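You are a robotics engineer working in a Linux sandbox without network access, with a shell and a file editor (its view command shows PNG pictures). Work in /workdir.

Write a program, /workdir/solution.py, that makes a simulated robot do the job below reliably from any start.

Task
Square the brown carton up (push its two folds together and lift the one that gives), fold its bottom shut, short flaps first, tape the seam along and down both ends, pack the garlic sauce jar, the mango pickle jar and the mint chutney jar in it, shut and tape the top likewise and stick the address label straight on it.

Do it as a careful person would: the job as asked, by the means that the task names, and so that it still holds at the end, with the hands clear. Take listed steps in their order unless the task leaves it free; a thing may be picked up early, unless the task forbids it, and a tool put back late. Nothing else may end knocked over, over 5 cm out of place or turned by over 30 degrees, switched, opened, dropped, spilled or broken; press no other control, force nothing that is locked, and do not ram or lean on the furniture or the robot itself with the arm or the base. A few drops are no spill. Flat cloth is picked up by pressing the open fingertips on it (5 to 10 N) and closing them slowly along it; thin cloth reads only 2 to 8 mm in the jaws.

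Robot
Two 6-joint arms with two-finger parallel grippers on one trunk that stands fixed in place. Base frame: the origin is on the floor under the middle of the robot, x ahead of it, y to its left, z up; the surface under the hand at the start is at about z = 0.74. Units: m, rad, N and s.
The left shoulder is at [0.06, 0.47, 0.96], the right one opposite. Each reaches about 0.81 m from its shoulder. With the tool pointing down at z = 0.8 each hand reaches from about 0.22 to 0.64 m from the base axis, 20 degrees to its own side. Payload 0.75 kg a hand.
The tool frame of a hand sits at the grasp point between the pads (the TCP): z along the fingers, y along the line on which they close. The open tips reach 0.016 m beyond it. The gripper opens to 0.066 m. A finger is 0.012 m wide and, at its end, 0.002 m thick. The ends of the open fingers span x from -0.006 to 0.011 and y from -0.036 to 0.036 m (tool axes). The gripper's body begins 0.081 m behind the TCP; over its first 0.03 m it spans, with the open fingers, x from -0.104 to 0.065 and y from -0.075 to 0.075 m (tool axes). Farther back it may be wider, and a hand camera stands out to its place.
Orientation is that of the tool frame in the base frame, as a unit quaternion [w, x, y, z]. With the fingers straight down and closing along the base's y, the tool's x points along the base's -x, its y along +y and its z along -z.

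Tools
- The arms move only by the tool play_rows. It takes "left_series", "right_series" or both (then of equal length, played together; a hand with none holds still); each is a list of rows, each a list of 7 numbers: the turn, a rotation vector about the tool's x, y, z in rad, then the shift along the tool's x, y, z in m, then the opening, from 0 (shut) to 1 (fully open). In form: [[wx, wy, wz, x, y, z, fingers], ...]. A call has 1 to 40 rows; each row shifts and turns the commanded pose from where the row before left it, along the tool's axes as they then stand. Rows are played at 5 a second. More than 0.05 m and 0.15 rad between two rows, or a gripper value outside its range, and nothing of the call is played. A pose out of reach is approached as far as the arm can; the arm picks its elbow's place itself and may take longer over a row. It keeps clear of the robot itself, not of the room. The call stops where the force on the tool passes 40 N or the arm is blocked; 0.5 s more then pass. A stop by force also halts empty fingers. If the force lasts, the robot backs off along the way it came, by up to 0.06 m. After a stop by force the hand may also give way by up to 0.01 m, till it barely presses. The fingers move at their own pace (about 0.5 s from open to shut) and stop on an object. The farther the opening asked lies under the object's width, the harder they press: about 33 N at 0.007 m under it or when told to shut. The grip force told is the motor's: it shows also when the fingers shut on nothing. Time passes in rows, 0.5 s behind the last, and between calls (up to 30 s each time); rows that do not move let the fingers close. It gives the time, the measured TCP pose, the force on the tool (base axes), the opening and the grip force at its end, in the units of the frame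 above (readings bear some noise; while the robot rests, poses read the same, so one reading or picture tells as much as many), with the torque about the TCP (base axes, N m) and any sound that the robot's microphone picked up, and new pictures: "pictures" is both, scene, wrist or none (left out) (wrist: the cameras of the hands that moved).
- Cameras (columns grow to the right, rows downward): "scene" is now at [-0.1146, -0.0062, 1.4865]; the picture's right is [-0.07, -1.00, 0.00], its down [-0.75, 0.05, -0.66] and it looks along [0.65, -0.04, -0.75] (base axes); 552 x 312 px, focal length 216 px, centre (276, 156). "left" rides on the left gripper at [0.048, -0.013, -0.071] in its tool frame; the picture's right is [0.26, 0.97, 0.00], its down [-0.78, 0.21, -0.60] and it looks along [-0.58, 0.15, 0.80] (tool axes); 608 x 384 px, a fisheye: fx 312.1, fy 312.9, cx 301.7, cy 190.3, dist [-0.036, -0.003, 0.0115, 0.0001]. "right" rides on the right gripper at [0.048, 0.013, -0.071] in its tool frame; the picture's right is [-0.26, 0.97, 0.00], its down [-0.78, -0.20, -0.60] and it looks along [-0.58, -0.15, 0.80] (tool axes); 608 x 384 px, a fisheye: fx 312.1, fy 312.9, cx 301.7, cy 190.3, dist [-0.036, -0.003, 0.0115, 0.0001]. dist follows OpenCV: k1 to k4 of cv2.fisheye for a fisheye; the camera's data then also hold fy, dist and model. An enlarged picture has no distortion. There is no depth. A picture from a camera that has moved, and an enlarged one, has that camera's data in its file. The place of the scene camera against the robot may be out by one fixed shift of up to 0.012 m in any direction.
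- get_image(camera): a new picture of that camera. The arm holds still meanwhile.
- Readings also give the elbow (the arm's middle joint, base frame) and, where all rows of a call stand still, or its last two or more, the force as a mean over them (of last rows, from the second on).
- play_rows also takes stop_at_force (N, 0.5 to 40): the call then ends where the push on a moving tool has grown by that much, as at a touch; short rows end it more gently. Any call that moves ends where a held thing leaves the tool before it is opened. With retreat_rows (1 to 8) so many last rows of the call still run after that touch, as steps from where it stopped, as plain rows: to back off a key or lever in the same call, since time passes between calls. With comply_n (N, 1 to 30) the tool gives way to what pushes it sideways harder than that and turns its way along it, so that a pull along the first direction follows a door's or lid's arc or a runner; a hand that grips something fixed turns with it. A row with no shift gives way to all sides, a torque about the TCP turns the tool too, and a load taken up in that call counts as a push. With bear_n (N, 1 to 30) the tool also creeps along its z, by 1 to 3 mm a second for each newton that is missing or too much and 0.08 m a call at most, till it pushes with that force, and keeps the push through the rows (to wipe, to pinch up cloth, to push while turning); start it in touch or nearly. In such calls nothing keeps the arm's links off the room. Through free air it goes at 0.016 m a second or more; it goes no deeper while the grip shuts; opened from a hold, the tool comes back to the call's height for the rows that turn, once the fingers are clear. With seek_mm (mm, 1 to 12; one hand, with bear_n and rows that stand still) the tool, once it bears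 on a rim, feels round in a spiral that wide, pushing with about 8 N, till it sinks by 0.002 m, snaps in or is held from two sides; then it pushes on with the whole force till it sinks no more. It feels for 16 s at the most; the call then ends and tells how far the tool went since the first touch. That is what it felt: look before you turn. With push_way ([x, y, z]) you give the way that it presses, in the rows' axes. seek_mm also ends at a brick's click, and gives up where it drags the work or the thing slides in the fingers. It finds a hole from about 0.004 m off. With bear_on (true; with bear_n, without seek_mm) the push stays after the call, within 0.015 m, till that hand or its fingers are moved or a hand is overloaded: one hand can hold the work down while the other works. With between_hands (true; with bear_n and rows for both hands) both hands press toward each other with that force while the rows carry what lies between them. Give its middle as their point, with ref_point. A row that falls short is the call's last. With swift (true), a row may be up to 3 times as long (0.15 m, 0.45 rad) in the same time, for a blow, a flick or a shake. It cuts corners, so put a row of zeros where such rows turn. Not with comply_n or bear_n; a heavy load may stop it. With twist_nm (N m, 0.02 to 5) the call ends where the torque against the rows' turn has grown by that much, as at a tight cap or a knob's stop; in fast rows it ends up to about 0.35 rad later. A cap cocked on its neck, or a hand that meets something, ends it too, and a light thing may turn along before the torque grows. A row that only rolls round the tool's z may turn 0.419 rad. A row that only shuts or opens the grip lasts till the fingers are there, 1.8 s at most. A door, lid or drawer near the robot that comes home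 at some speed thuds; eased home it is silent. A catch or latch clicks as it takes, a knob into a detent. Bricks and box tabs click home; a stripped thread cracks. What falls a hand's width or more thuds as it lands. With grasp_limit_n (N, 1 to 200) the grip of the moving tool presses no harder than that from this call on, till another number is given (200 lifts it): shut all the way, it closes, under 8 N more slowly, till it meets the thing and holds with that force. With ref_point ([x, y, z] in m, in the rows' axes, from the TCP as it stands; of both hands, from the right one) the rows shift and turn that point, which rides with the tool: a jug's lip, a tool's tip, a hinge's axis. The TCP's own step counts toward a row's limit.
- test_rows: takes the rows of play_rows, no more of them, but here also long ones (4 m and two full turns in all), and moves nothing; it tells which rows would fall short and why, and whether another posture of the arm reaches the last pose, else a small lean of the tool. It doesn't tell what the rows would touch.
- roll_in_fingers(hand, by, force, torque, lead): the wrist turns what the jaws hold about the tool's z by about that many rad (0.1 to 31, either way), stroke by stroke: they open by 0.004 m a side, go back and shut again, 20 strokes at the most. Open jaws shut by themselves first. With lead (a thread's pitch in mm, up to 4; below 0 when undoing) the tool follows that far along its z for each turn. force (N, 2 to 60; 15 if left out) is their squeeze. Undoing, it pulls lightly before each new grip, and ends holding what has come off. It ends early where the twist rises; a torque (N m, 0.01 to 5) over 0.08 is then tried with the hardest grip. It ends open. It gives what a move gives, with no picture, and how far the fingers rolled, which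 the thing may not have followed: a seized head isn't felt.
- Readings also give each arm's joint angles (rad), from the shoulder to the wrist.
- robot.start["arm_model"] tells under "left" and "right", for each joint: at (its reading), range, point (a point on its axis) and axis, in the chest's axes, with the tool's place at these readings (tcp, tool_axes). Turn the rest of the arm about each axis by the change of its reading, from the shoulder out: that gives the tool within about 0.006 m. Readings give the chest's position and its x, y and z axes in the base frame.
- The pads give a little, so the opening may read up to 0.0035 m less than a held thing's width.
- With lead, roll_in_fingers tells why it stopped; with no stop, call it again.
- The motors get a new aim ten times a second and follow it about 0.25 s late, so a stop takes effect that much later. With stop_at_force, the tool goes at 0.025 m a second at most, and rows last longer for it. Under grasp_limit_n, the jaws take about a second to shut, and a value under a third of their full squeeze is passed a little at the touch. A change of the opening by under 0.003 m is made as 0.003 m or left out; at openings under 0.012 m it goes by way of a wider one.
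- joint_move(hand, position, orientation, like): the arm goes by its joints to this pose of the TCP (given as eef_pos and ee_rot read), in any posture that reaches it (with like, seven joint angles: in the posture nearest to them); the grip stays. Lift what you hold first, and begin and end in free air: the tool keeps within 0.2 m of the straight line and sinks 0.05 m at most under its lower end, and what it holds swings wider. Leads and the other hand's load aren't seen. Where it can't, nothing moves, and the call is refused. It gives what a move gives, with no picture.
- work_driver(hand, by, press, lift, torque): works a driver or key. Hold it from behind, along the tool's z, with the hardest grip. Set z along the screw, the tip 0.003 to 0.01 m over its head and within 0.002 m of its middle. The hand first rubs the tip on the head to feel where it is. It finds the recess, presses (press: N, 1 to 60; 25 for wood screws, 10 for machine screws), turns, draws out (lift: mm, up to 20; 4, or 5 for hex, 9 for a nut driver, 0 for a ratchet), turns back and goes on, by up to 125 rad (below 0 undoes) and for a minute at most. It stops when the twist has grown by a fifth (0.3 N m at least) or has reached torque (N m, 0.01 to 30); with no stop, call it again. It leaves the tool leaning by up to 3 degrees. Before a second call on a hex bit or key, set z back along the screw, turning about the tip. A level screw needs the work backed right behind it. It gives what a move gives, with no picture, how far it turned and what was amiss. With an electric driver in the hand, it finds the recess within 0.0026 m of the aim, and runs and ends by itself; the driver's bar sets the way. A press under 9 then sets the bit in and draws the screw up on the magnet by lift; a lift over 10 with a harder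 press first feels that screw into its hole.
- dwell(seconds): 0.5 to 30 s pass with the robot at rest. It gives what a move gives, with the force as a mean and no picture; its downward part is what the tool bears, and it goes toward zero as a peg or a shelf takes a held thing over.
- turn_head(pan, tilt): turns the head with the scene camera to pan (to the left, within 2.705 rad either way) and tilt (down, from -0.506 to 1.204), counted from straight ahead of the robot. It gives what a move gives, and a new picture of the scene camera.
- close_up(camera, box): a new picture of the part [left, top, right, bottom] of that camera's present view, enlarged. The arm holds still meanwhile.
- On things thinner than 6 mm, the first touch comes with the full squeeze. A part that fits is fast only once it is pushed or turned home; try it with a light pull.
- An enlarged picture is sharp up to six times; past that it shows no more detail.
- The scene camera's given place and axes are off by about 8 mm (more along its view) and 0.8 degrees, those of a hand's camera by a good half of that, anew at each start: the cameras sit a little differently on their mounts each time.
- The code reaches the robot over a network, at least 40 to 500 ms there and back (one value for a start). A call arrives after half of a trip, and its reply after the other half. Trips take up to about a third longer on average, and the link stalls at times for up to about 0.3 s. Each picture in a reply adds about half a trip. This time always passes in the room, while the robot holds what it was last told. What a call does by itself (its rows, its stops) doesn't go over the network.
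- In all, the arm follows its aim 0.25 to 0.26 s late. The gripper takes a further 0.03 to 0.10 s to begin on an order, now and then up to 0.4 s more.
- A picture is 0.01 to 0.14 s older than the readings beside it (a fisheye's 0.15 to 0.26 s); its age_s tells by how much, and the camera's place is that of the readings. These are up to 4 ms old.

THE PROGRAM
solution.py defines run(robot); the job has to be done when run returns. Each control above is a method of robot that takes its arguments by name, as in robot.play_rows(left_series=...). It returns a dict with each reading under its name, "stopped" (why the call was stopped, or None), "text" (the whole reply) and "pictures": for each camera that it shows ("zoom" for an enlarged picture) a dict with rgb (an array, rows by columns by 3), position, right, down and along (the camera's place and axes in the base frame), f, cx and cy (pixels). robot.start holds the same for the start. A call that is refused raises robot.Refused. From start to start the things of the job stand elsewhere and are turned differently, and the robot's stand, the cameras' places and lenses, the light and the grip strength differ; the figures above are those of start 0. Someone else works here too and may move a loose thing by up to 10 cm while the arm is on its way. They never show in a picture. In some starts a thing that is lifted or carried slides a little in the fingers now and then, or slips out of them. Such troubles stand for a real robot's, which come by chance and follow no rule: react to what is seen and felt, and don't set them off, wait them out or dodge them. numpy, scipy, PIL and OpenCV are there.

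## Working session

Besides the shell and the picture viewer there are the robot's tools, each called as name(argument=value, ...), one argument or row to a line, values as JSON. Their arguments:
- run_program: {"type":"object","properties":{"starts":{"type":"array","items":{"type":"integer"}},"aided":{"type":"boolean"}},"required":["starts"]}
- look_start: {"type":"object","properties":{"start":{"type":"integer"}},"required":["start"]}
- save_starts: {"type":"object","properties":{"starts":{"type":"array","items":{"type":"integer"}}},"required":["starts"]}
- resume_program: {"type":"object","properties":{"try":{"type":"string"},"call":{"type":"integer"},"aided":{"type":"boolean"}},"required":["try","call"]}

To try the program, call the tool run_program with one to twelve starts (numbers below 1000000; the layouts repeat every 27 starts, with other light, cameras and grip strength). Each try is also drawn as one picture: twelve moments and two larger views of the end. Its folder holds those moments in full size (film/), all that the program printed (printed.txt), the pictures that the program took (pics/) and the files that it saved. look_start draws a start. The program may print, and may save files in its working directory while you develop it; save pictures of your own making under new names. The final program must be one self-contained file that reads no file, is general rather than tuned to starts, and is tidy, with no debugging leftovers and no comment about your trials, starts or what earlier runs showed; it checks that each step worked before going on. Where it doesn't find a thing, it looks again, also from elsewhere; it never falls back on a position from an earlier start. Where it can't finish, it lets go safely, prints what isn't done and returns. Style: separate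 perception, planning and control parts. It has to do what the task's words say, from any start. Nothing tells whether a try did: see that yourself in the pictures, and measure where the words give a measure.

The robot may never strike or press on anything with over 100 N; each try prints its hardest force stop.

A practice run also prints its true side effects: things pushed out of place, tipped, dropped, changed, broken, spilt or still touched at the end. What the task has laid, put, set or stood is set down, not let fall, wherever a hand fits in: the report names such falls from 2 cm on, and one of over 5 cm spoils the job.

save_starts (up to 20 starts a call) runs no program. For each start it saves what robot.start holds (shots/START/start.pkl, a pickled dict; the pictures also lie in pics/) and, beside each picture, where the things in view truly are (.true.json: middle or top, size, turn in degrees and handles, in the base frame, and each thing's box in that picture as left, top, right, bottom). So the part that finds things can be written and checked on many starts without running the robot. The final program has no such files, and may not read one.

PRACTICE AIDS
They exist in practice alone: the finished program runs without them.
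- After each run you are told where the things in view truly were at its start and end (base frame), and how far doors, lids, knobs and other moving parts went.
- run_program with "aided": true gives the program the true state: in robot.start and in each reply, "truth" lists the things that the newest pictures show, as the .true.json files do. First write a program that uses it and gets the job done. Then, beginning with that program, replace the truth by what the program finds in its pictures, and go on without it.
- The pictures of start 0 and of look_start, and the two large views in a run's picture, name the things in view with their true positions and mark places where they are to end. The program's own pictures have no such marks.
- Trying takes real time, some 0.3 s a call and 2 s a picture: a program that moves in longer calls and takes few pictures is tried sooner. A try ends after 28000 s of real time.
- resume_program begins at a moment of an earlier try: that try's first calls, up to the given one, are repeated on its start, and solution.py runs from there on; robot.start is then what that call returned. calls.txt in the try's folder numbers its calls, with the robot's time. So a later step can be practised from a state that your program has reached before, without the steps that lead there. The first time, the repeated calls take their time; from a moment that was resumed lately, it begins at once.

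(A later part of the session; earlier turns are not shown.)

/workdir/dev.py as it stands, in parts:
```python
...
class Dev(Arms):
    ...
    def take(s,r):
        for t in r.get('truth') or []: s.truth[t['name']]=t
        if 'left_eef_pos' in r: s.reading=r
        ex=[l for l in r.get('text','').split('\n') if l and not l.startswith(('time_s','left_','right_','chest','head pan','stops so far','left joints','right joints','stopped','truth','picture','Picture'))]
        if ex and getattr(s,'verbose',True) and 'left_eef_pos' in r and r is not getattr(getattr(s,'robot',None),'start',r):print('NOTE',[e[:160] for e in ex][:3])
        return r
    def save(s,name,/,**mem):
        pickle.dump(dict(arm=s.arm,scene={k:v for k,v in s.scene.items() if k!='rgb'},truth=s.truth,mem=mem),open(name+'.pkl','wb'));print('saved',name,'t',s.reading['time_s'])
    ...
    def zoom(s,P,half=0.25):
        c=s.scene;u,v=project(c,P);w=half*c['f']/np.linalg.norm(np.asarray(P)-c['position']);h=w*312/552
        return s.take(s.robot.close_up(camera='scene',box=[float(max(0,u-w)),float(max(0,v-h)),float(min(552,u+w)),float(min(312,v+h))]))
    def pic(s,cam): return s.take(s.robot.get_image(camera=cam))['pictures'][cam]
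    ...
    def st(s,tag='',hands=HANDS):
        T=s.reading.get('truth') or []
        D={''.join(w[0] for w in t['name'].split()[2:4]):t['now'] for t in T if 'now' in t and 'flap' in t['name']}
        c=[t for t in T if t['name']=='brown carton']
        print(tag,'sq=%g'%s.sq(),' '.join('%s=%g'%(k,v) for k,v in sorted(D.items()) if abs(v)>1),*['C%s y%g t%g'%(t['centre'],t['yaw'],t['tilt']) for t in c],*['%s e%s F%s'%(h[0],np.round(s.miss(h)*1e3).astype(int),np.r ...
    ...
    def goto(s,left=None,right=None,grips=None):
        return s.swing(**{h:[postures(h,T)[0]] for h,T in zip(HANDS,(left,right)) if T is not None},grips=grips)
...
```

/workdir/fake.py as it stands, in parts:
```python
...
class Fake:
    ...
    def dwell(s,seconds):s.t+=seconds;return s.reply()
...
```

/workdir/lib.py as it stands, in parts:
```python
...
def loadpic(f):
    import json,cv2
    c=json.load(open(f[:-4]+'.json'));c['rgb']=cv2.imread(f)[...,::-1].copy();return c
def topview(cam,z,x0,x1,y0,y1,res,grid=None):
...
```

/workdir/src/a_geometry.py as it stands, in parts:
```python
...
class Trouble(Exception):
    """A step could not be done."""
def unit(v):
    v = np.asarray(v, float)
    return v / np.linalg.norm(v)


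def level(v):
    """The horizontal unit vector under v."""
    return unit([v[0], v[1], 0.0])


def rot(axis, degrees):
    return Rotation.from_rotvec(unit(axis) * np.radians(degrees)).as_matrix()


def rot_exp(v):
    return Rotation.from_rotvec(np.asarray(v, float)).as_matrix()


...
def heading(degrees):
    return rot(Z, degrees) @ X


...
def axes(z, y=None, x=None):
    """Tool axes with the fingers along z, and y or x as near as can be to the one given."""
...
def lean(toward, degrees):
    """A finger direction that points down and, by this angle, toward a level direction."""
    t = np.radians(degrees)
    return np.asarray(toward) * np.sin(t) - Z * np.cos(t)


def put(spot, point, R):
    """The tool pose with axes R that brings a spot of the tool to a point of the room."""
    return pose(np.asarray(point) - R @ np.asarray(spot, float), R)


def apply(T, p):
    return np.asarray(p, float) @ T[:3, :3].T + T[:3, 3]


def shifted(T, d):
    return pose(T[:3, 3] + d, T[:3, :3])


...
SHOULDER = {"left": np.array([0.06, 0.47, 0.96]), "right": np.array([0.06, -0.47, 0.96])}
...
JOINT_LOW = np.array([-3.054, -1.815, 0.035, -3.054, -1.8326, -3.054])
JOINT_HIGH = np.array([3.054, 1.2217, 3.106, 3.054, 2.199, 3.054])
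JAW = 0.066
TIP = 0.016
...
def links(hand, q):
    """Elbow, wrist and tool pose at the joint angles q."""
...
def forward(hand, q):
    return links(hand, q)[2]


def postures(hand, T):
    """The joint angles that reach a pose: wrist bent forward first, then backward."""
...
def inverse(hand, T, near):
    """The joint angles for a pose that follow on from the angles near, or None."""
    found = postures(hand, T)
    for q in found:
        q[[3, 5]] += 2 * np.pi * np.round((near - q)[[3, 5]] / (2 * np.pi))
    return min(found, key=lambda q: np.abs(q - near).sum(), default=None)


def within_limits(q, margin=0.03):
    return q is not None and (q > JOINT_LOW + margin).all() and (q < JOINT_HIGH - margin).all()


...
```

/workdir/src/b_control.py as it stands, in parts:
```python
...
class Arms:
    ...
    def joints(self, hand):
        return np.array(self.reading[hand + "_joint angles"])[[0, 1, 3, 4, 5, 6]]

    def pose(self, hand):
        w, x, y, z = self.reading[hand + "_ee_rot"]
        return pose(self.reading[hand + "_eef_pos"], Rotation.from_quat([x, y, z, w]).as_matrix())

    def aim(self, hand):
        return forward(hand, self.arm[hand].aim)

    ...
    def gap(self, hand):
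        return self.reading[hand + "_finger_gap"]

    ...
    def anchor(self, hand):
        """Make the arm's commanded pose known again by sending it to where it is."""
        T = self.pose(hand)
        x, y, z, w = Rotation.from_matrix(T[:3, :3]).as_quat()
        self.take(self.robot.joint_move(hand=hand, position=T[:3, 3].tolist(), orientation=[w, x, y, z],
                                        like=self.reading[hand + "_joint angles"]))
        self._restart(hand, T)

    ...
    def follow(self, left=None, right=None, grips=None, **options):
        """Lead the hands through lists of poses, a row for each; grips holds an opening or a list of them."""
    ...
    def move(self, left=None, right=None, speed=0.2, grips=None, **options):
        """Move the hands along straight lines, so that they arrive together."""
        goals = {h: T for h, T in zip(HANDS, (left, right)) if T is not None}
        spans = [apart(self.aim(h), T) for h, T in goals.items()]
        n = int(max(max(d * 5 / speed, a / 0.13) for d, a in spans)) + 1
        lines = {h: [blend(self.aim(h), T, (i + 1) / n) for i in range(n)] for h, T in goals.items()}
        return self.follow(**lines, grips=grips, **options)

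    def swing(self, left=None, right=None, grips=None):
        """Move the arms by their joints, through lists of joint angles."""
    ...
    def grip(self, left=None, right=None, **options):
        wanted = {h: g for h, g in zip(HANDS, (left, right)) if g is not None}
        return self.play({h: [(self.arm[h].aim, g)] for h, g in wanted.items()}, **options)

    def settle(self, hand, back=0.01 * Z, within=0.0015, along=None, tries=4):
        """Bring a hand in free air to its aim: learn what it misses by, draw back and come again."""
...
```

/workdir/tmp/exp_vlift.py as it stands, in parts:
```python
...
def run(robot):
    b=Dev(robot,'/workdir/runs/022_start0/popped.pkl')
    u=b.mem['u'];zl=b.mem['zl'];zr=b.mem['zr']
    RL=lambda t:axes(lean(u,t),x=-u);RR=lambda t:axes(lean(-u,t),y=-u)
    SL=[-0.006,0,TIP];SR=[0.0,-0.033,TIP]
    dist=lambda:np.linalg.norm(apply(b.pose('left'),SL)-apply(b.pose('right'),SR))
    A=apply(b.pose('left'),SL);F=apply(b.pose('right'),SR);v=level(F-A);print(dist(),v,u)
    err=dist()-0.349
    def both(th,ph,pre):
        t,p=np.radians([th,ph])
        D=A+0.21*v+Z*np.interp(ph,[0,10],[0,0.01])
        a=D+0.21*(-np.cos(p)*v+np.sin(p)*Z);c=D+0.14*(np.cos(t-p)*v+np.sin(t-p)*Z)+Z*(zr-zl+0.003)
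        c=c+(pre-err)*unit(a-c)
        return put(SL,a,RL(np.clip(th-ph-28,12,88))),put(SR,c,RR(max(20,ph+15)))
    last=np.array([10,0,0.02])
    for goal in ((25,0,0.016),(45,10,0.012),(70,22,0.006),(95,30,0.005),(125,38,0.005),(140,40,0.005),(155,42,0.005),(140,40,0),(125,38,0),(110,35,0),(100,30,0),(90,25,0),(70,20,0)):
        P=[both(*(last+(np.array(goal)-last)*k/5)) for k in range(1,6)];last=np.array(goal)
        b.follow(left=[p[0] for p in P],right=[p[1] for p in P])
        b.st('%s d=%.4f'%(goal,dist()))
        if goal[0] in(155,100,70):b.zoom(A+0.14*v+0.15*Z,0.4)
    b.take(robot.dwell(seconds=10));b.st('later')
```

View /workdir/tmp/m.png

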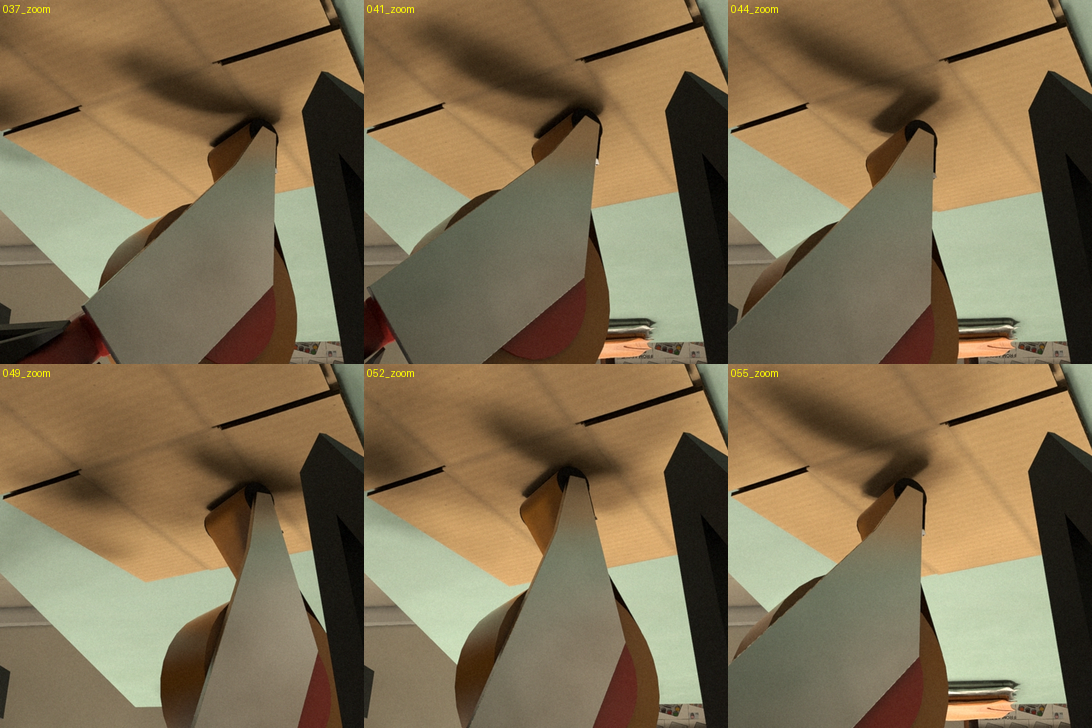

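```bash
cd /workdir
cat > solution.py <<'E'
import sys
sys.path.insert(0,'/workdir')
from dev import *
def run(robot):
    b=Dev(robot)
    J=min((t for t in b.truth.values() if t['name'].endswith('jar')),key=lambda t:t['centre'][1]);name=J['name'];c=np.array(J['centre'])
    R=axes(-Z,y=heading(J['yaw']+90+90*0) if 0 else heading(0))
    R=axes(-Z,y=heading(10))
    G=pose(c+0.012*Z,R)
    b.goto(left=shifted(G,0.12*Z),right=pose([0.3,-0.4,1.05],axes(-Z,y=Y)))
    b.move(left=shifted(G,0.04*Z));b.settle('left');b.move(left=G,speed=0.05);b.grip(left=0);b.pic('left')
    D=[]
    def rec():
        D.append((b.joints('left'),b.pose('left'),b.truth[name],b.arm['left'].aim.copy(),b.reading['left_wrist_force']))
    rec();b.move(left=shifted(G,0.2*Z));rec()
    rng=np.random.default_rng(1)
    q=b.arm['left'].aim;n=0
    while n<70:
        q2=q+rng.normal(size=6)*[0.15,0.2,0.25,0.45,0.4,0.5]
        ok=within_limits(q2,0.25) and abs(q2[3])<2.2
        for t in (0.33,0.66,1):
            e,w,T=links('left',q+(q2-q)*t);p=T[:3,3]
            ok=ok and 0.25<p[0]<0.58 and -0.15<p[1]<0.5 and 0.97<p[2]<1.3 and w[2]>1.0 and T[2,2]<0.3 and np.linalg.norm(w-SHOULDER['left'])<0.58
        if not ok:continue
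        q=q2;n+=1;b.swing(left=[q]);rec()
    pickle.dump(D,open('cal.pkl','wb'));print(len(D),b.gap('left'))
E
python3 fake.py 0 | tail -2; python3 fake.py 3 | tail -2
```

```text
72 0.0
dry run ok: t=154 calls=77
72 0.0
dry run ok: t=147 calls=77
```

run_program(
  starts=[0,3],
  aided=true,
)

```text
start 0: the program ran to its end; ended at 162 s after 84 calls; force stops 0; side effects: parcel mint is still touched; picture: runs/033_start0/film.png
truly, at the start (base frame, m): brown carton middle [0.442, -0.068, 0.742], turned -69.0 degrees; garlic sauce jar middle [0.42, 0.348, 0.782], turned -90.0 degrees; brown carton inside top [0.401, -0.085, 0.813], turned -69.0 degrees; mango pickle jar middle [0.42, 0.268, 0.782], turned -90.0 degrees; mint chutney jar middle [0.42, 0.188, 0.782], turned -90.0 degrees; address label middle [0.56, 0.224, 0.815], turned -101.0 degrees; brown carton left bottom flap middle [0.353, -0.066, 0.748], turned to 0.0 degrees (shut 90.0, open 0.0); brown carton front bottom flap middle [0.362, -0.1, 0.742], turned to 0.0 degrees (shut 90.0, open 0.0); brown carton left wall middle [0.429, -0.036, 0.748], turned to 2.0 degrees (shut 90.0, open 0.0); brown carton left top flap middle [0.506, -0.006, 0.748], turned to 0.0 degrees (shut 90.0, open 0.0); brown carton front top flap middle [0.523, -0.037, 0.742], turned to 0.0 degrees (shut 90.0, open 0.0); brown carton back bottom flap middle [0.413, -0.23, 0.751], turned to 0.0 degrees (shut 90.0, open 0.0); brown carton back wall middle [0.493, -0.199, 0.751], turned to 178.0 degrees (shut 90.0, open 0.0); preserves board middle [0.42, 0.268, 0.744], turned -90.0 degrees; brown carton back top flap middle [0.574, -0.167, 0.751], turned to 0.0 degrees (shut 90.0, open 0.0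); label feeder middle [0.592, 0.217, 0.777], turned -101.0 degrees
truly, at the end (base frame, m): brown carton middle [0.442, -0.068, 0.742], turned -69.0 degrees; garlic sauce jar middle [0.42, 0.348, 0.782], turned -90.0 degrees; brown carton inside top [0.401, -0.085, 0.813], turned -69.0 degrees; mango pickle jar middle [0.42, 0.268, 0.782], turned -90.0 degrees; mint chutney jar middle [0.447, 0.444, 1.161], turned -154.0 degrees; address label middle [0.56, 0.224, 0.815], turned -101.0 degrees; red tape gun middle [0.477, -0.486, 0.769], turned 16.0 degrees; brown carton back bottom flap middle [0.413, -0.23, 0.751], turned to 0.0 degrees (shut 90.0, open 0.0); brown carton back wall middle [0.493, -0.199, 0.751], turned to 178.0 degrees (shut 90.0, open 0.0); brown carton front bottom flap middle [0.362, -0.1, 0.742], turned to 0.0 degrees (shut 90.0, open 0.0); brown carton left bottom flap middle [0.353, -0.066, 0.748], turned to 0.0 degrees (shut 90.0, open 0.0)
truly, parts that move: brown carton left bottom flap turns from 90 (shut) to 0 (open) degrees: 0 at the start, 0 to 0 on the way, 0 at the end; brown carton front bottom flap turns from 90 (shut) to 0 (open) degrees: 0 at the start, 0 to 0 on the way, 0 at the end; brown carton left wall turns from 90 (shut) to 0 (open) degrees: 2 at the start, 2 to 2 on the way, 2 at the end; brown carton left top flap turns from 90 (shut) to 0 (open) degrees: 0 at the start, 0 to 0 on the way, 0 at the end; brown carton front top flap turns from 90 (shut) to 0 (open) degrees: 0 at the start, 0 to 0 on the way, 0 at the end; brown carton back bottom flap turns from 90 (shut) to 0 (open) degrees: 0 at the start, 0 to 0 on the way, 0 at the end; brown carton back wall turns from 90 (shut) to 0 (open) degrees: 178 at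 the start, 178 to 178 on the way, 178 at the end; brown carton back top flap turns from 90 (shut) to 0 (open) degrees: 0 at the start, 0 to 0 on the way, 0 at the end
NOTE ["left hand out of reach, approached as far as the arm can: row 8 (row 8: the arm can't take that pose from this posture; short by 0.021 m and 0.052 rad)"]
HALTED out of reach
NOTE ["left hand out of reach, approached as far as the arm can: row 2 (row 2: the arm can't take that pose from this posture; short by 0.016 m and 0.105 rad)"]
HALTED out of reach
NOTE ["left hand out of reach, approached as far as the arm can: row 7 (row 7: the arm can't take that pose from this posture; short by 0.025 m and 0.087 rad)"]
HALTED out of reach
72 0.0467

start 3: the program ran to its end; ended at 158 s after 80 calls; force stops 0; side effects: parcel mint is still touched; picture: runs/033_start3/film.png
truly, at the start (base frame, m): brown carton middle [0.486, -0.062, 0.742], turned -97.0 degrees; garlic sauce jar middle [0.313, 0.416, 0.782], turned -81.0 degrees; brown carton inside top [0.442, -0.056, 0.813], turned -97.0 degrees; mango pickle jar middle [0.325, 0.337, 0.782], turned -81.0 degrees; mint chutney jar middle [0.337, 0.257, 0.782], turned -81.0 degrees; address label middle [0.492, 0.272, 0.815], turned -69.0 degrees; brown carton left bottom flap middle [0.409, -0.017, 0.748], turned to 0.0 degrees (shut 90.0, open 0.0); brown carton front bottom flap middle [0.401, -0.051, 0.742], turned to 0.0 degrees (shut 90.0, open 0.0); brown carton left wall middle [0.491, -0.027, 0.748], turned to 2.0 degrees (shut 90.0, open 0.0); brown carton back bottom flap middle [0.382, -0.19, 0.751], turned to 0.0 degrees (shut 90.0, open 0.0); label feeder middle [0.523, 0.284, 0.777], turned -69.0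 degrees; brown carton back wall middle [0.468, -0.201, 0.751], turned to 178.0 degrees (shut 90.0, open 0.0); brown carton left top flap middle [0.573, -0.038, 0.748], turned to 0.0 degrees (shut 90.0, open 0.0); preserves board middle [0.325, 0.337, 0.744], turned -81.0 degrees; brown carton front top flap middle [0.572, -0.073, 0.742], turned to 0.0 degrees (shut 90.0, open 0.0); red napkin middle [0.578, 0.527, 0.755], its own corners [[0.609, 0.56, 0.741], [0.659, 0.51, 0.741], [0.622, 0.449, 0.741], [0.486, 0.602, 0.741]], 32% lying open
truly, at the end (base frame, m): brown carton middle [0.486, -0.062, 0.742], turned -97.0 degrees; garlic sauce jar middle [0.313, 0.416, 0.782], turned -81.0 degrees; brown carton inside top [0.442, -0.056, 0.813], turned -97.0 degrees; mango pickle jar middle [0.325, 0.337, 0.782], turned -81.0 degrees; mint chutney jar middle [0.319, 0.371, 1.143], turned -122.0 degrees; address label middle [0.492, 0.272, 0.815], turned -69.0 degrees; red tape gun middle [0.438, -0.395, 0.769], turned -13.0 degrees; brown carton right bottom flap middle [0.382, -0.225, 0.744], turned to -0.0 degrees (shut 90.0, open 0.0); brown carton back bottom flap middle [0.382, -0.19, 0.751], turned to 0.0 degrees (shut 90.0, open 0.0); brown carton right wall middle [0.463, -0.236, 0.744], turned to 2.0 degrees (shut 90.0, open 0.0); brown carton back wall middle [0.468, -0.201, 0.751], turned to 178.0 degrees (shut 90.0, open 0.0); preserves board middle [0.325, 0.337, 0.744], turned -81.0 degrees; brown carton back top flap middle [0.554, -0.212, 0.751], turned to 0.0 degrees (shut 90.0, open 0.0); label feeder middle [0.523, 0.284, 0.777], turned -69.0 degrees
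truly, parts that move: brown carton left bottom flap turns from 90 (shut) to 0 (open) degrees: 0 at the start, 0 to 0 on the way, 0 at the end; brown carton front bottom flap turns from 90 (shut) to 0 (open) degrees: 0 at the start, 0 to 0 on the way, 0 at the end; brown carton left wall turns from 90 (shut) to 0 (open) degrees: 2 at the start, 2 to 2 on the way, 2 at the end; brown carton back bottom flap turns from 90 (shut) to 0 (open) degrees: 0 at the start, 0 to 0 on the way, 0 at the end; brown carton back wall turns from 90 (shut) to 0 (open) degrees: 178 at the start, 178 to 178 on the way, 178 at the end; brown carton left top flap turns from 90 (shut) to 0 (open) degrees: 0 at the start, 0 to 0 on the way, 0 at the end; brown carton front top flap turns from 90 (shut) to 0 (open) degrees: 0 at the start, 0 to 0 on the way, 0 at the end; brown carton back top flap turns from 90 (shut) to 0 (open) degrees: 0 at the start, 0 to 0 on the way, 0 at the end
72 0.045
```

```bash
cd /workdir && cat > tmp/cal.py <<'E'
import sys;sys.path.insert(0,'/workdir')
from dev import *
def axes_pts(h,q):
    m=MIRROR[h];e,w,T=links(h,q);from a_geometry import _rz,_ry
    A=_rz(m*q[0]);B=A@_ry(q[1]+q[2]);C=B@_rz(m*q[3])
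    return [m*Z,A[:,1],A[:,1],m*B[:,2],C[:,1],m*T[:3,2]],[SHOULDER[h],SHOULDER[h],e,w,w,w],e,w,T
def torques(h,q,load=0.15):
    ax,pt,e,w,T=axes_pts(h,q);S=SHOULDER[h]
    ms=[(0.8,(S+e)/2,1),(0.7,(e+w)/2,2),(0.6,apply(T,[-0.012,0,-0.12]),5),(load,apply(T,[0,0,0.01]),5)]
    return np.array([sum(np.cross(p-pt[i],-9.81*m*Z)@ax[i] for m,p,k in ms if k>=i) for i in range(6)])
for run in sys.argv[1:]:
    D=pickle.load(open(f'runs/{run}/cal.pkl','rb'))[1:];h='left'
    Q=np.array([d[0] for d in D]);P=np.array([d[2]['centre'] for d in D]);TI=np.array([d[2]['tilt'] for d in D]);YA=np.array([d[2]['yaw'] for d in D])
    TQ=np.array([torques(h,q) for q in Q]);W=np.sign(np.diff(Q,axis=0,prepend=Q[:1]))
    L=np.array([np.linalg.inv(d[1])[:3]@np.r_[p,1] for d,p in zip(D,P)]);print(run,'in tool',L.mean(0),L.std(0),'fk diff',np.abs([forward(h,d[0])[:3,3]-d[1][:3,3] for d in D]).max())
    def model(x,mode):
        o=x[:6]*1e-2;c=x[6:12]*1e-2;bl=x[12:18]*1e-2;hy=x[18:24]*1e-2;p=x[24:27]*1e-2;R=rot_exp(x[27:30])@np.diag([1,-1,-1])
        dq=o+('c'in mode)*c*TQ+('b'in mode)*bl*np.tanh(TQ/0.1)+('h'in mode)*hy*W
        Ts=[forward(h,q) for q in Q+dq]
        pp=np.array([apply(T,p) for T in Ts])+('s'in mode)*x[30:33]*1e-2;Rs=np.array([T[:3,:3]@R for T in Ts])
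        ti=np.degrees(np.arccos(Rs[:,2,2]));ya=np.degrees(np.arctan2(Rs[:,1,0],Rs[:,0,0]))
        return (pp-P)*1e3,ti-TI,((ya-YA+90)%180-90)*np.hypot(Rs[:,0,0],Rs[:,1,0])
    for mode in ('o','c','b','h','cb','cbh','cbhs'):
        best=None
        for z0 in(0,1.57):
            x0=np.zeros(33);x0[29]=z0
            r=least_squares(lambda x:np.r_[np.concatenate([v.ravel() for v in model(x,mode)]),x[:24]*0.05,x[30:]*0.05],x0,loss='soft_l1')
            if best is None or r.cost<best.cost:best=r
        x=best.x;a,t,y=model(x,mode)
        print(mode,'rms mm %.2f tilt %.2f yaw %.2f'%(np.sqrt((a**2).sum(1).mean()),t.std(),y.std()),'o',(x[:6]*10).round(0),*(['c',(x[6:12]*10).round(1)]*('c'in mode)),*(['b',(x[12:18]*10).round(1)]*('b'in mode)),*(['h',(x[18:24]*10).round(1)]*('h'in mode)),'p',(x[24:27]*10).round(1),*(['s',(x[30:]*10).round(1)]*('s'in mode)))
    print('TQ std',TQ.std(0),TQ.mean(0))
E
python3 tmp/cal.py 033_start0 033_start3
```

```text
033_start0 in tool [-0.001  -0.0005  0.0128] [0.001  0.0009 0.0005] fk diff 0.0010372871392930194
o rms mm 0.83 tilt 0.29 yaw 0.23 o [ 2.  1.  0. -6.  1.  0.] p [-1.3 -0.1 12.5]
c rms mm 0.77 tilt 0.29 yaw 0.23 o [ 2.  2. -6. -7.  2. -0.] c [ 0.  -0.4  1.7  1.5 -0.4 29. ] p [-1.4 -0.1 12.6]
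b rms mm 0.83 tilt 0.29 yaw 0.23 o [ 2.  6.  0. -6.  1.  0.] b [ 0.  -5.7  0.1  0.4  0.3  4.7] p [-1.3 -0.1 12.5]
h rms mm 0.82 tilt 0.29 yaw 0.23 o [ 2.  1.  0. -6.  2. -0.] h [-0.3 -0.2  0.   0.4  0.  -0.7] p [-1.3 -0.1 12.4]
cb rms mm 0.76 tilt 0.29 yaw 0.23 o [ 2. -1. -3. -7.  1. -0.] c [ 0.  -0.4  1.8 -1.3 -1.1  2.8] b [-0.   3.3 -3.1  1.5  0.5  4. ] p [-1.4 -0.1 12.6]
cbh rms mm 0.75 tilt 0.29 yaw 0.23 o [ 2. -2. -3. -7.  1.  0.] c [-0.  -0.4  1.8 -1.  -1.1  2.7] b [-0.   3.6 -3.2  1.6  0.5  3.7] h [-0.3  0.1  0.1  0.3  0.1 -0.7] p [-1.4 -0.1 12.6]
cbhs rms mm 0.68 tilt 0.30 yaw 0.23 o [ 3. -6.  1. -8.  1. -0.] c [-0.  -0.   1.   0.  -1.6  1.4] b [-0.   3.1  0.6  1.4  0.9  3.4] h [-0.2  0.1  0.   0.5  0.1 -0.5] p [-1.4 -0.1 12.7] s [ 1.1 -0.3  0.4]
TQ std [0.     1.2646 0.3629 0.323  0.2875 0.0356] [ 0.      4.3317  3.4969  0.1254  0.2898 -0.0108]
033_start3 in tool [-0.0012 -0.0026  0.0159] [0.0043 0.0034 0.0017] fk diff 0.0010741203573482183
o rms mm 3.93 tilt 0.88 yaw 1.77 o [-6.  5. -5.  4. 14.  0.] p [-1.  -0.  14.2]
c rms mm 3.59 tilt 0.85 yaw 1.75 o [ -6.   7. -31.   4.  16.  -0.] c [ -0.   -0.5   7.4   8.3  -3.8 -80.2] p [-1.1 -0.  14.6]
b rms mm 3.78 tilt 0.86 yaw 1.75 o [-6. 20. -3.  3. 15. -0.] b [  0.  -14.8  -2.9   1.5  -0.2 -16. ] p [-1.  -0.  14.1]
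h rms mm 3.83 tilt 0.86 yaw 1.76 o [-6.  5. -5.  4. 14. -0.] h [-0.5 -0.8 -0.1 -0.1  0.4 -0.9] p [-1.  -0.  14.1]
cb rms mm 3.51 tilt 0.85 yaw 1.75 o [ -6.  18. -14.   4.  16.  -0.] c [  0.   -0.3   6.4   2.7 -13.3  -0.8] b [  0.  -11.1 -14.2   1.9   4.3 -18.6] p [-1.1 -0.  14.4]
cbh rms mm 3.46 tilt 0.84 yaw 1.75 o [ -6.  18. -13.   4.  16.   0.] c [  0.   -0.3   5.9   3.6 -12.1  -1.1] b [  0.  -11.2 -13.2   1.7   3.9 -17.4] h [-0.4 -0.5 -0.1  0.6  0.1 -0.9] p [-1.1 -0.  14.4]
cbhs rms mm 3.34 tilt 0.81 yaw 1.72 o [-5.  6. -4.  2. 15.  0.] c [ 0.   0.3  3.7 12.5 -9.8 -1.7] b [  0.   -9.7  -3.8  -0.    2.7 -12.3] h [-0.3 -0.5 -0.2  0.8 -0.  -0.6] p [-1.2  0.1 14.4] s [ 1.9 -1.3  1.2]
TQ std [0.     2.2389 0.3678 0.3028 0.3387 0.0322] [ 0.      5.4389  3.5744  0.0698  0.3079 -0.0141]
```

```bash
cd /workdir && cat > tmp/cal2.py <<'E'
import sys;sys.path.insert(0,'/workdir')
from dev import *
sys.argv=sys.argv[:1]
from cal import torques
for run in ('033_start3',):
    D=pickle.load(open(f'runs/{run}/cal.pkl','rb'))
    for d in D[:45]:
        L=np.linalg.inv(d[1])[:3]@np.r_[d[2]['centre'],1]
        print((L*1e3).round(0),'tilt',d[2]['tilt'],round(np.degrees(np.arccos(-d[1][2,2])),0),d[0].round(1),torques('left',d[0])[3:].round(2))
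E
python3 tmp/cal2.py
```

```text
[ 1.  1. 13.] tilt 0 0.0 [ 0.7  0.3  2.1 -0.   0.7 -0.7] [-0.03  0.06 -0.  ]
[ 1. -0. 13.] tilt 1 0.0 [ 0.7 -0.   1.8 -0.   1.3 -0.7] [-0.04  0.05  0.  ]
[-0. -0. 12.] tilt 17 17.0 [ 0.5 -0.   1.7  0.3  1.4 -0.9] [-0.25  0.14  0.01]
[ 1. -1. 12.] tilt 21 20.0 [ 0.4 -0.1  1.7  0.1  1.9 -0.4] [-0.13 -0.19  0.02]
[-0. -0. 12.] tilt 27 28.0 [ 0.4 -0.4  1.7  0.2  1.4 -0.7] [-0.18  0.38 -0.01]
[-0. -1. 14.] tilt 39 39.0 [ 0.3 -0.6  1.7  0.2  1.4 -1. ] [-0.21  0.49 -0.03]
[-0. -1. 14.] tilt 8 9.0 [ 0.4 -0.4  1.8 -0.1  1.7 -1.2] [ 0.03  0.1  -0.01]
[ 1. -1. 15.] tilt 33 34.0 [ 0.6 -0.6  2.  -0.1  1.2 -1.4] [ 0.03  0.43 -0.04]
[-1. -2. 15.] tilt 52 53.0 [ 0.6 -0.6  1.8 -0.6  1.3 -1.6] [ 0.35  0.45 -0.04]
[-1. -1. 14.] tilt 37 38.0 [ 0.6 -0.4  1.4 -0.5  1.8 -1.8] [ 0.25  0.35 -0.03]
[-1. -1. 14.] tilt 23 23.0 [ 0.5 -0.3  1.4 -0.1  1.6 -2.5] [ 0.05  0.24 -0.01]
[-1. -1. 14.] tilt 14 14.0 [ 0.6 -0.2  1.3 -0.1  1.8 -2.3] [ 0.03  0.13 -0.01]
[-0. -2. 14.] tilt 28 28.0 [ 0.9 -0.2  1.1 -0.1  1.7 -1.8] [-0.02  0.35 -0.03]
[-1. -2. 15.] tilt 41 42.0 [ 0.8 -0.1  1.  -0.4  1.6 -2.3] [ 0.22  0.42 -0.01]
[-1. -1. 16.] tilt 43 44.0 [ 0.6  0.   0.9 -0.3  1.5 -2.4] [ 0.14  0.47 -0.02]
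[ 0. -2. 14.] tilt 44 44.0 [ 0.8  0.   1.   0.1  1.3 -1.6] [-0.15  0.53 -0.05]
[ 1. -2. 15.] tilt 49 50.0 [ 0.6  0.3  1.  -0.2  1.  -1.8] [ 0.03  0.57 -0.05]
[ 0. -3. 17.] tilt 49 50.0 [ 0.7  0.3  1.1 -0.7  1.2 -1.8] [ 0.45  0.29 -0.01]
[-1. -2. 15.] tilt 39 40.0 [ 0.5  0.2  1.2 -0.5  1.3 -2.2] [ 0.29  0.32 -0.01]
[-2. -1. 17.] tilt 69 70.0 [ 0.4  0.4  1.2 -1.2  1.6 -2. ] [ 0.71 -0.01  0.03]
[-3.  0. 16.] tilt 98 99.0 [ 0.6  0.3  1.4 -1.7  1.8 -2.3] [ 0.74 -0.05  0.05]
[-3. -1. 16.] tilt 100 101.0 [ 0.7  0.5  1.2 -1.7  1.8 -1.7] [ 0.74 -0.07  0.01]
[-0. -1. 16.] tilt 67 67.0 [ 0.6  0.6  1.2 -1.1  1.8 -1.2] [ 0.6  -0.29  0.  ]
[-1. -3. 18.] tilt 72 72.0 [ 0.7  0.6  1.2 -1.3  1.5 -1.3] [ 0.7  -0.16 -0.  ]
[-0. -3. 18.] tilt 66 66.0 [ 0.9  0.7  1.1 -1.1  1.5 -1.4] [ 0.66 -0.19  0.01]
[-4. -1. 17.] tilt 87 88.0 [ 0.9  0.7  1.2 -1.5  1.5 -2.2] [ 0.72 -0.3   0.06]
[-3. -3. 17.] tilt 55 55.0 [ 1.   0.5  1.3 -1.   1.1 -2.4] [0.56 0.01 0.04]
[-1. -2. 16.] tilt 23 23.0 [ 0.9  0.2  1.5 -0.4  1.4 -2.3] [ 0.26 -0.04  0.02]
[-0. -2. 14.] tilt 17 16.0 [ 0.9  0.2  1.3 -0.   1.8 -1.8] [-0.06 -0.23  0.02]
[-2. -3. 16.] tilt 41 42.0 [ 0.9  0.5  1.2 -0.6  1.1 -2.7] [0.41 0.18 0.03]
[-2. -6. 15.] tilt 57 58.0 [ 1.1  0.5  1.4 -0.7  0.3 -2.4] [0.11 0.44 0.  ]
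[ 0. -5. 16.] tilt 71 72.0 [ 1.1  0.2  1.6 -0.6  0.  -2. ] [-0.02  0.61 -0.04]
[ 5. -3. 15.] tilt 101 102.0 [ 0.9  0.3  1.4 -0.3 -0.4 -1.2] [-0.17  0.71 -0.07]
[-3. -6. 15.] tilt 78 79.0 [ 1.   0.6  1.2 -0.5 -0.1 -2.6] [-0.03  0.64 -0.  ]
[-1. -7. 15.] tilt 93 93.0 [ 0.9  0.6  0.9 -0.4 -0.1 -2.3] [-0.05  0.72 -0.03]
[ 0. -4. 15.] tilt 61 62.0 [ 0.8  0.4  1.2  0.   0.4 -2.4] [-0.05  0.67 -0.04]
[ 0. -5. 16.] tilt 68 69.0 [ 1.   0.6  1.4  0.1 -0.1 -2.6] [-0.03  0.7  -0.04]
[-0. -5. 16.] tilt 95 96.0 [ 1.   0.3  1.5  0.2 -0.3 -2.8] [-0.    0.77 -0.04]
[ 3. -5. 15.] tilt 78 79.0 [ 1.1  0.3  1.5 -0.3 -0.1 -1.9] [-0.07  0.72 -0.06]
[ 2. -6. 15.] tilt 86 87.0 [ 0.9  0.3  1.4 -0.2 -0.1 -2. ] [-0.07  0.76 -0.06]
[ 3. -5. 15.] tilt 99 99.0 [ 0.8  0.3  1.2 -0.4 -0.1 -1.6] [-0.1   0.72 -0.06]
[ 6. -3. 15.] tilt 95 95.0 [ 0.7  0.2  1.5 -0.4 -0.3 -1.3] [-0.15  0.71 -0.07]
[ 7. -1. 15.] tilt 82 82.0 [ 0.7  0.2  1.5 -1.  -0.1 -0.7] [-0.14  0.46 -0.07]
[ 6. -2. 15.] tilt 89 88.0 [ 0.9 -0.1  1.5 -2.  -0.3 -0.3] [-0.26 -0.31 -0.05]
[ 6.  3. 15.] tilt 84 83.0 [ 1.   0.2  1.4 -1.9 -0.3  0.3] [-0.27 -0.2  -0.07]
```

```bash
cd /workdir
python3 - <<'E'
import sys;sys.path.insert(0,'/workdir')
from lib import *
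import cv2
c=loadpic('runs/004_start0/pics/001_scene.png')
im=topview(c,0.833,-0.15,0.45,-0.8,0.8,0.00125,grid=0.05)
im=np.clip(im*1.6,0,255).astype(np.uint8)
cv2.imwrite('tmp/m.png',im[...,::-1])
E
```

```text
(no output)
```

View /workdir/tmp/m.png

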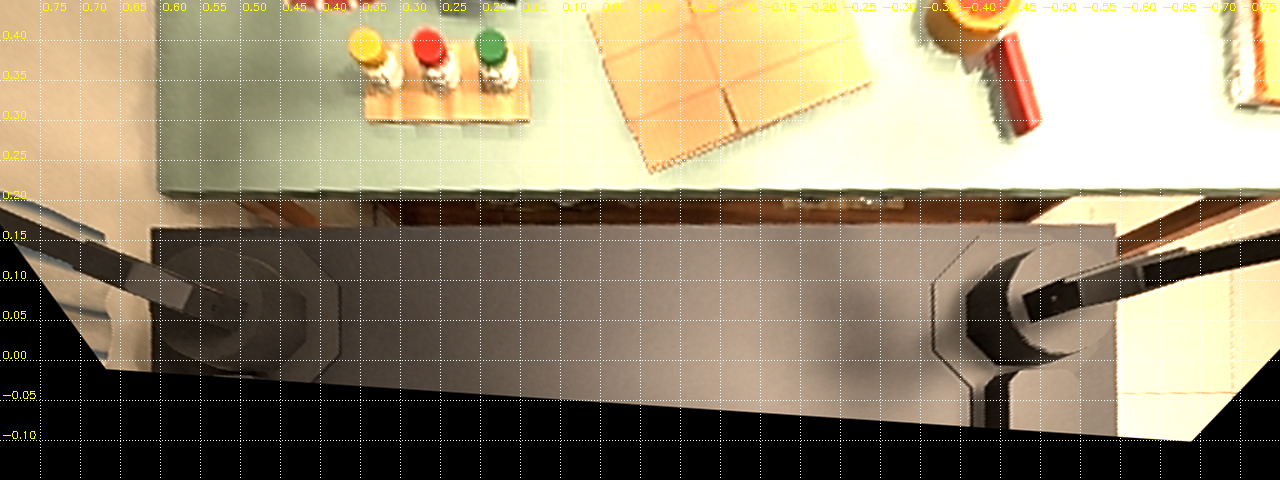

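```bash
cd /workdir && cat > src/c_space.py <<'E'
from a_geometry import *

# ======================================================================
# Planning: free space
# ======================================================================

TABLE = 0.74


class Block:
    """A box that the arms keep clear of."""

    def __init__(self, T, size):
        self.T, self.half = T, np.asarray(size, float) / 2

    def distance(self, points):
        d = np.abs((points - self.T[:3, 3]) @ self.T[:3, :3]) - self.half
        return np.linalg.norm(np.maximum(d, 0), axis=1) + np.minimum(d.max(axis=1), 0)


def standing(middle, yaw, size):
    """A block that stands on the table."""
    return Block(pose([middle[0], middle[1], TABLE + size[2] / 2], rot(Z, yaw)), size)


PLATFORM = Block(pose([-0.125, 0, 0.7], np.eye(3)), [0.6, 1.24, 0.28])
TABLE_TOP = Block(pose([0.7, 0, TABLE - 0.1], np.eye(3)), [1.1, 3.0, 0.2])

FINGER_BALLS = np.array([[0.0, 0.002, 0.010, 0.006], [0.002, 0.005, -0.008, 0.009],
                         [0.004, 0.008, -0.03, 0.013], [0.005, 0.012, -0.06, 0.019]])
HAND_BALLS = np.array([[0, y, -0.1, 0.023] for y in (-0.054, -0.027, 0, 0.027, 0.054)]
                      + [[0.044, y, -0.084, 0.023] for y in (-0.012, 0.012)]
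                      + [[-0.045, 0, -0.112, 0.03], [-0.076, 0, -0.108, 0.029], [0.03, 0, -0.115, 0.03],
                         [0, 0, -0.135, 0.04], [0, 0, -0.168, 0.04], [0, 0, -0.2, 0.04]])
FINGERS = 2 * len(FINGER_BALLS)


def hand_balls(T, opening, load=None):
    """Balls (x, y, z, radius) that fill a hand at this pose, the fingers first, and what it holds."""
    finger = FINGER_BALLS + [0, opening * JAW / 2, 0, 0]
    balls = np.vstack([finger, finger * [1, -1, 1, 1], HAND_BALLS] + ([] if load is None else [load]))
    return np.column_stack([apply(T, balls[:, :3]), balls[:, 3]])


def arm_balls(hand, q, opening, load=None):
    elbow, wrist, T = links(hand, q)
    t = np.linspace(0, 1, 7)[:, None]
    line = np.vstack([wrist + t[1:] * (elbow - wrist), elbow + t[1:5] * (SHOULDER[hand] - elbow)])
    return np.vstack([hand_balls(T, opening, load), np.column_stack([line, np.full(len(line), 0.038)])])


def room_gap(balls, blocks):
    return min((float((b.distance(balls[:, :3]) - balls[:, 3]).min()) for b in blocks), default=1.0)


def ball_gap(a, b):
    return float((np.linalg.norm(a[:, None, :3] - b[:, :3], axis=2) - a[:, 3:] - b[:, 3]).min())


def own_gap(hand, balls):
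    """How far a hand and its load are from the platform and from the foot and upper part of their own arm."""
    foot = np.array([[*(SHOULDER[hand] - k * Z), r] for k, r in ((0, 0.06), (0.07, 0.08))])
    return min(room_gap(balls, [PLATFORM]), ball_gap(balls[:-10], np.vstack([foot, balls[-3:]])))


def ease(hand, q):
    """How far a posture is from the arm's limits, in rad: joint ends, full stretch and a straight wrist."""
    return min((q - JOINT_LOW).min(), (JOINT_HIGH - q).min(), (q[2] - 0.42) * 0.7, abs(q[4]) * 0.7)


def joint_paths(hand, poses):
    """The unbroken joint paths through a list of poses, one for each way of the wrist."""
    found = []
    for q in postures(hand, poses[0]):
        path = [q]
        for T in poses[1:]:
            q = inverse(hand, T, path[-1])
            if q is None or np.abs(q - path[-1]).max() > 1.2:
                break
            path.append(q)
        if len(path) == len(poses) and all(within_limits(q) for q in path):
            found.append(path)
    return found


def between(a, b, step=0.08):
    n = int(np.abs((b - a) * [1.5, 1.5, 1, 0.6, 0.6, 0.4]).max() / step) + 2
    return [a + (b - a) * t for t in np.linspace(0, 1, n)]


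def find_route(start, goal, gap, wanted=0.03):
    """Joint angles to pass on the way to a goal so that gap(q) stays near what is wanted or what the ends allow."""
    ends = [(q, min(gap(q), wanted)) for q in (start, goal)]

    def free(a, b):
        for q in between(a, b):
            needed = min(wanted, *(g + 0.03 * np.abs(q - e).max() for e, g in ends)) - 0.004
            if gap(q) < needed:
                return False
        return True

    if free(start, goal):
        return [goal]
    rng = np.random.default_rng(0)
    trees = [[[start]], [[goal]]]
    for turn in range(600):
        grown, other = trees[turn % 2], trees[1 - turn % 2]
        mix = rng.uniform()
        q = start * mix + goal * (1 - mix) + [0, -0.3, -0.1, 0, 0, 0] + rng.normal(size=6) * (0.2 + turn / 600)
        q = np.clip(q, JOINT_LOW + 0.1, JOINT_HIGH - 0.1)
        branch = min(grown, key=lambda b: np.abs(b[-1] - q).sum() + 0.5 * len(b))
        if gap(q) < wanted or not free(branch[-1], q):
            continue
        grown.append(branch + [q])
        for rest in sorted(other, key=lambda b: np.abs(b[-1] - q).sum() + 0.5 * len(b))[:2]:
            if free(q, rest[-1]):
                route = grown[-1] + rest[::-1]
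                return (route if turn % 2 == 0 else route[::-1])[1:]
    raise Trouble("there is no free way for the arm")
E
cat > solution.py <<'E'
import sys
sys.path.insert(0,'/workdir')
from dev import *
def run(robot):
    b=Dev(robot,'/workdir/runs/022_start0/popped.pkl')
    u=b.mem['u'];zl=b.mem['zl'];zr=b.mem['zr']
    RL=lambda t:axes(lean(u,t),x=-u);RR=lambda t:axes(lean(-u,t),y=-u)
    SL=[-0.006,0,TIP];SR=[0.0,-0.033,TIP]
    dist=lambda:np.linalg.norm(apply(b.pose('left'),SL)-apply(b.pose('right'),SR))
    A=apply(b.pose('left'),SL);F=apply(b.pose('right'),SR);v=level(F-A);print(dist(),v,u)
    err=dist()-0.349
    def both(th,ph,pre,shift,up):
        t,p=np.radians([th,ph])
        D=A+(0.21+shift)*v+Z*up
        a=D+0.21*(-np.cos(p)*v+np.sin(p)*Z);c=D+0.14*(np.cos(t-p)*v+np.sin(t-p)*Z)+Z*(zr-zl+0.003)
        c=c+(pre-err)*unit(a-c)
        return put(SL,a,RL(np.clip(th-ph-36,12,88))),put(SR,c,RR(max(20,ph+15)))
    last=np.array([10,0,0.02,0,0])
    for goal in ((25,0,0.016,0,0),(45,10,0.012,0,0.01),(70,22,0.006,0.02,0.01),(95,30,0.005,0.05,0.01),(123,36,0.008,0.07,0.01),(110,22,0.005,0.08,0.006),(104,8,0.003,0.08,0.0)):
        P=[both(*(last+(np.array(goal)-last)*k/5)) for k in range(1,6)];last=np.array(goal)
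        b.follow(left=[p[0] for p in P],right=[p[1] for p in P])
        b.st('%s d=%.4f'%(goal,dist()))
    b.zoom(A+0.18*v+0.1*Z,0.35)
    b.move(left=shifted(b.aim('left'),-0.02*v),right=shifted(b.aim('right'),0.03*v+0.03*Z),speed=0.04);b.st('off')
    b.move(left=shifted(b.aim('left'),-0.03*v+0.15*Z),right=shifted(b.aim('right'),0.05*v+0.1*Z));b.st('up')
    b.zoom(A+0.18*v+0.1*Z,0.35)
    b.take(robot.dwell(seconds=5));b.st('later')
    for k,t in b.truth.items():
        if 'carton' in k:print(k[13:],t.get('centre',t.get('top')),t.get('pivot'),t.get('now'))
    b.save('squared')
E
python3 fake.py 0 /workdir/runs/022_start0/popped.pkl | tail -2
```

```text
saved squared t 20.3
dry run ok: t=20 calls=11
```

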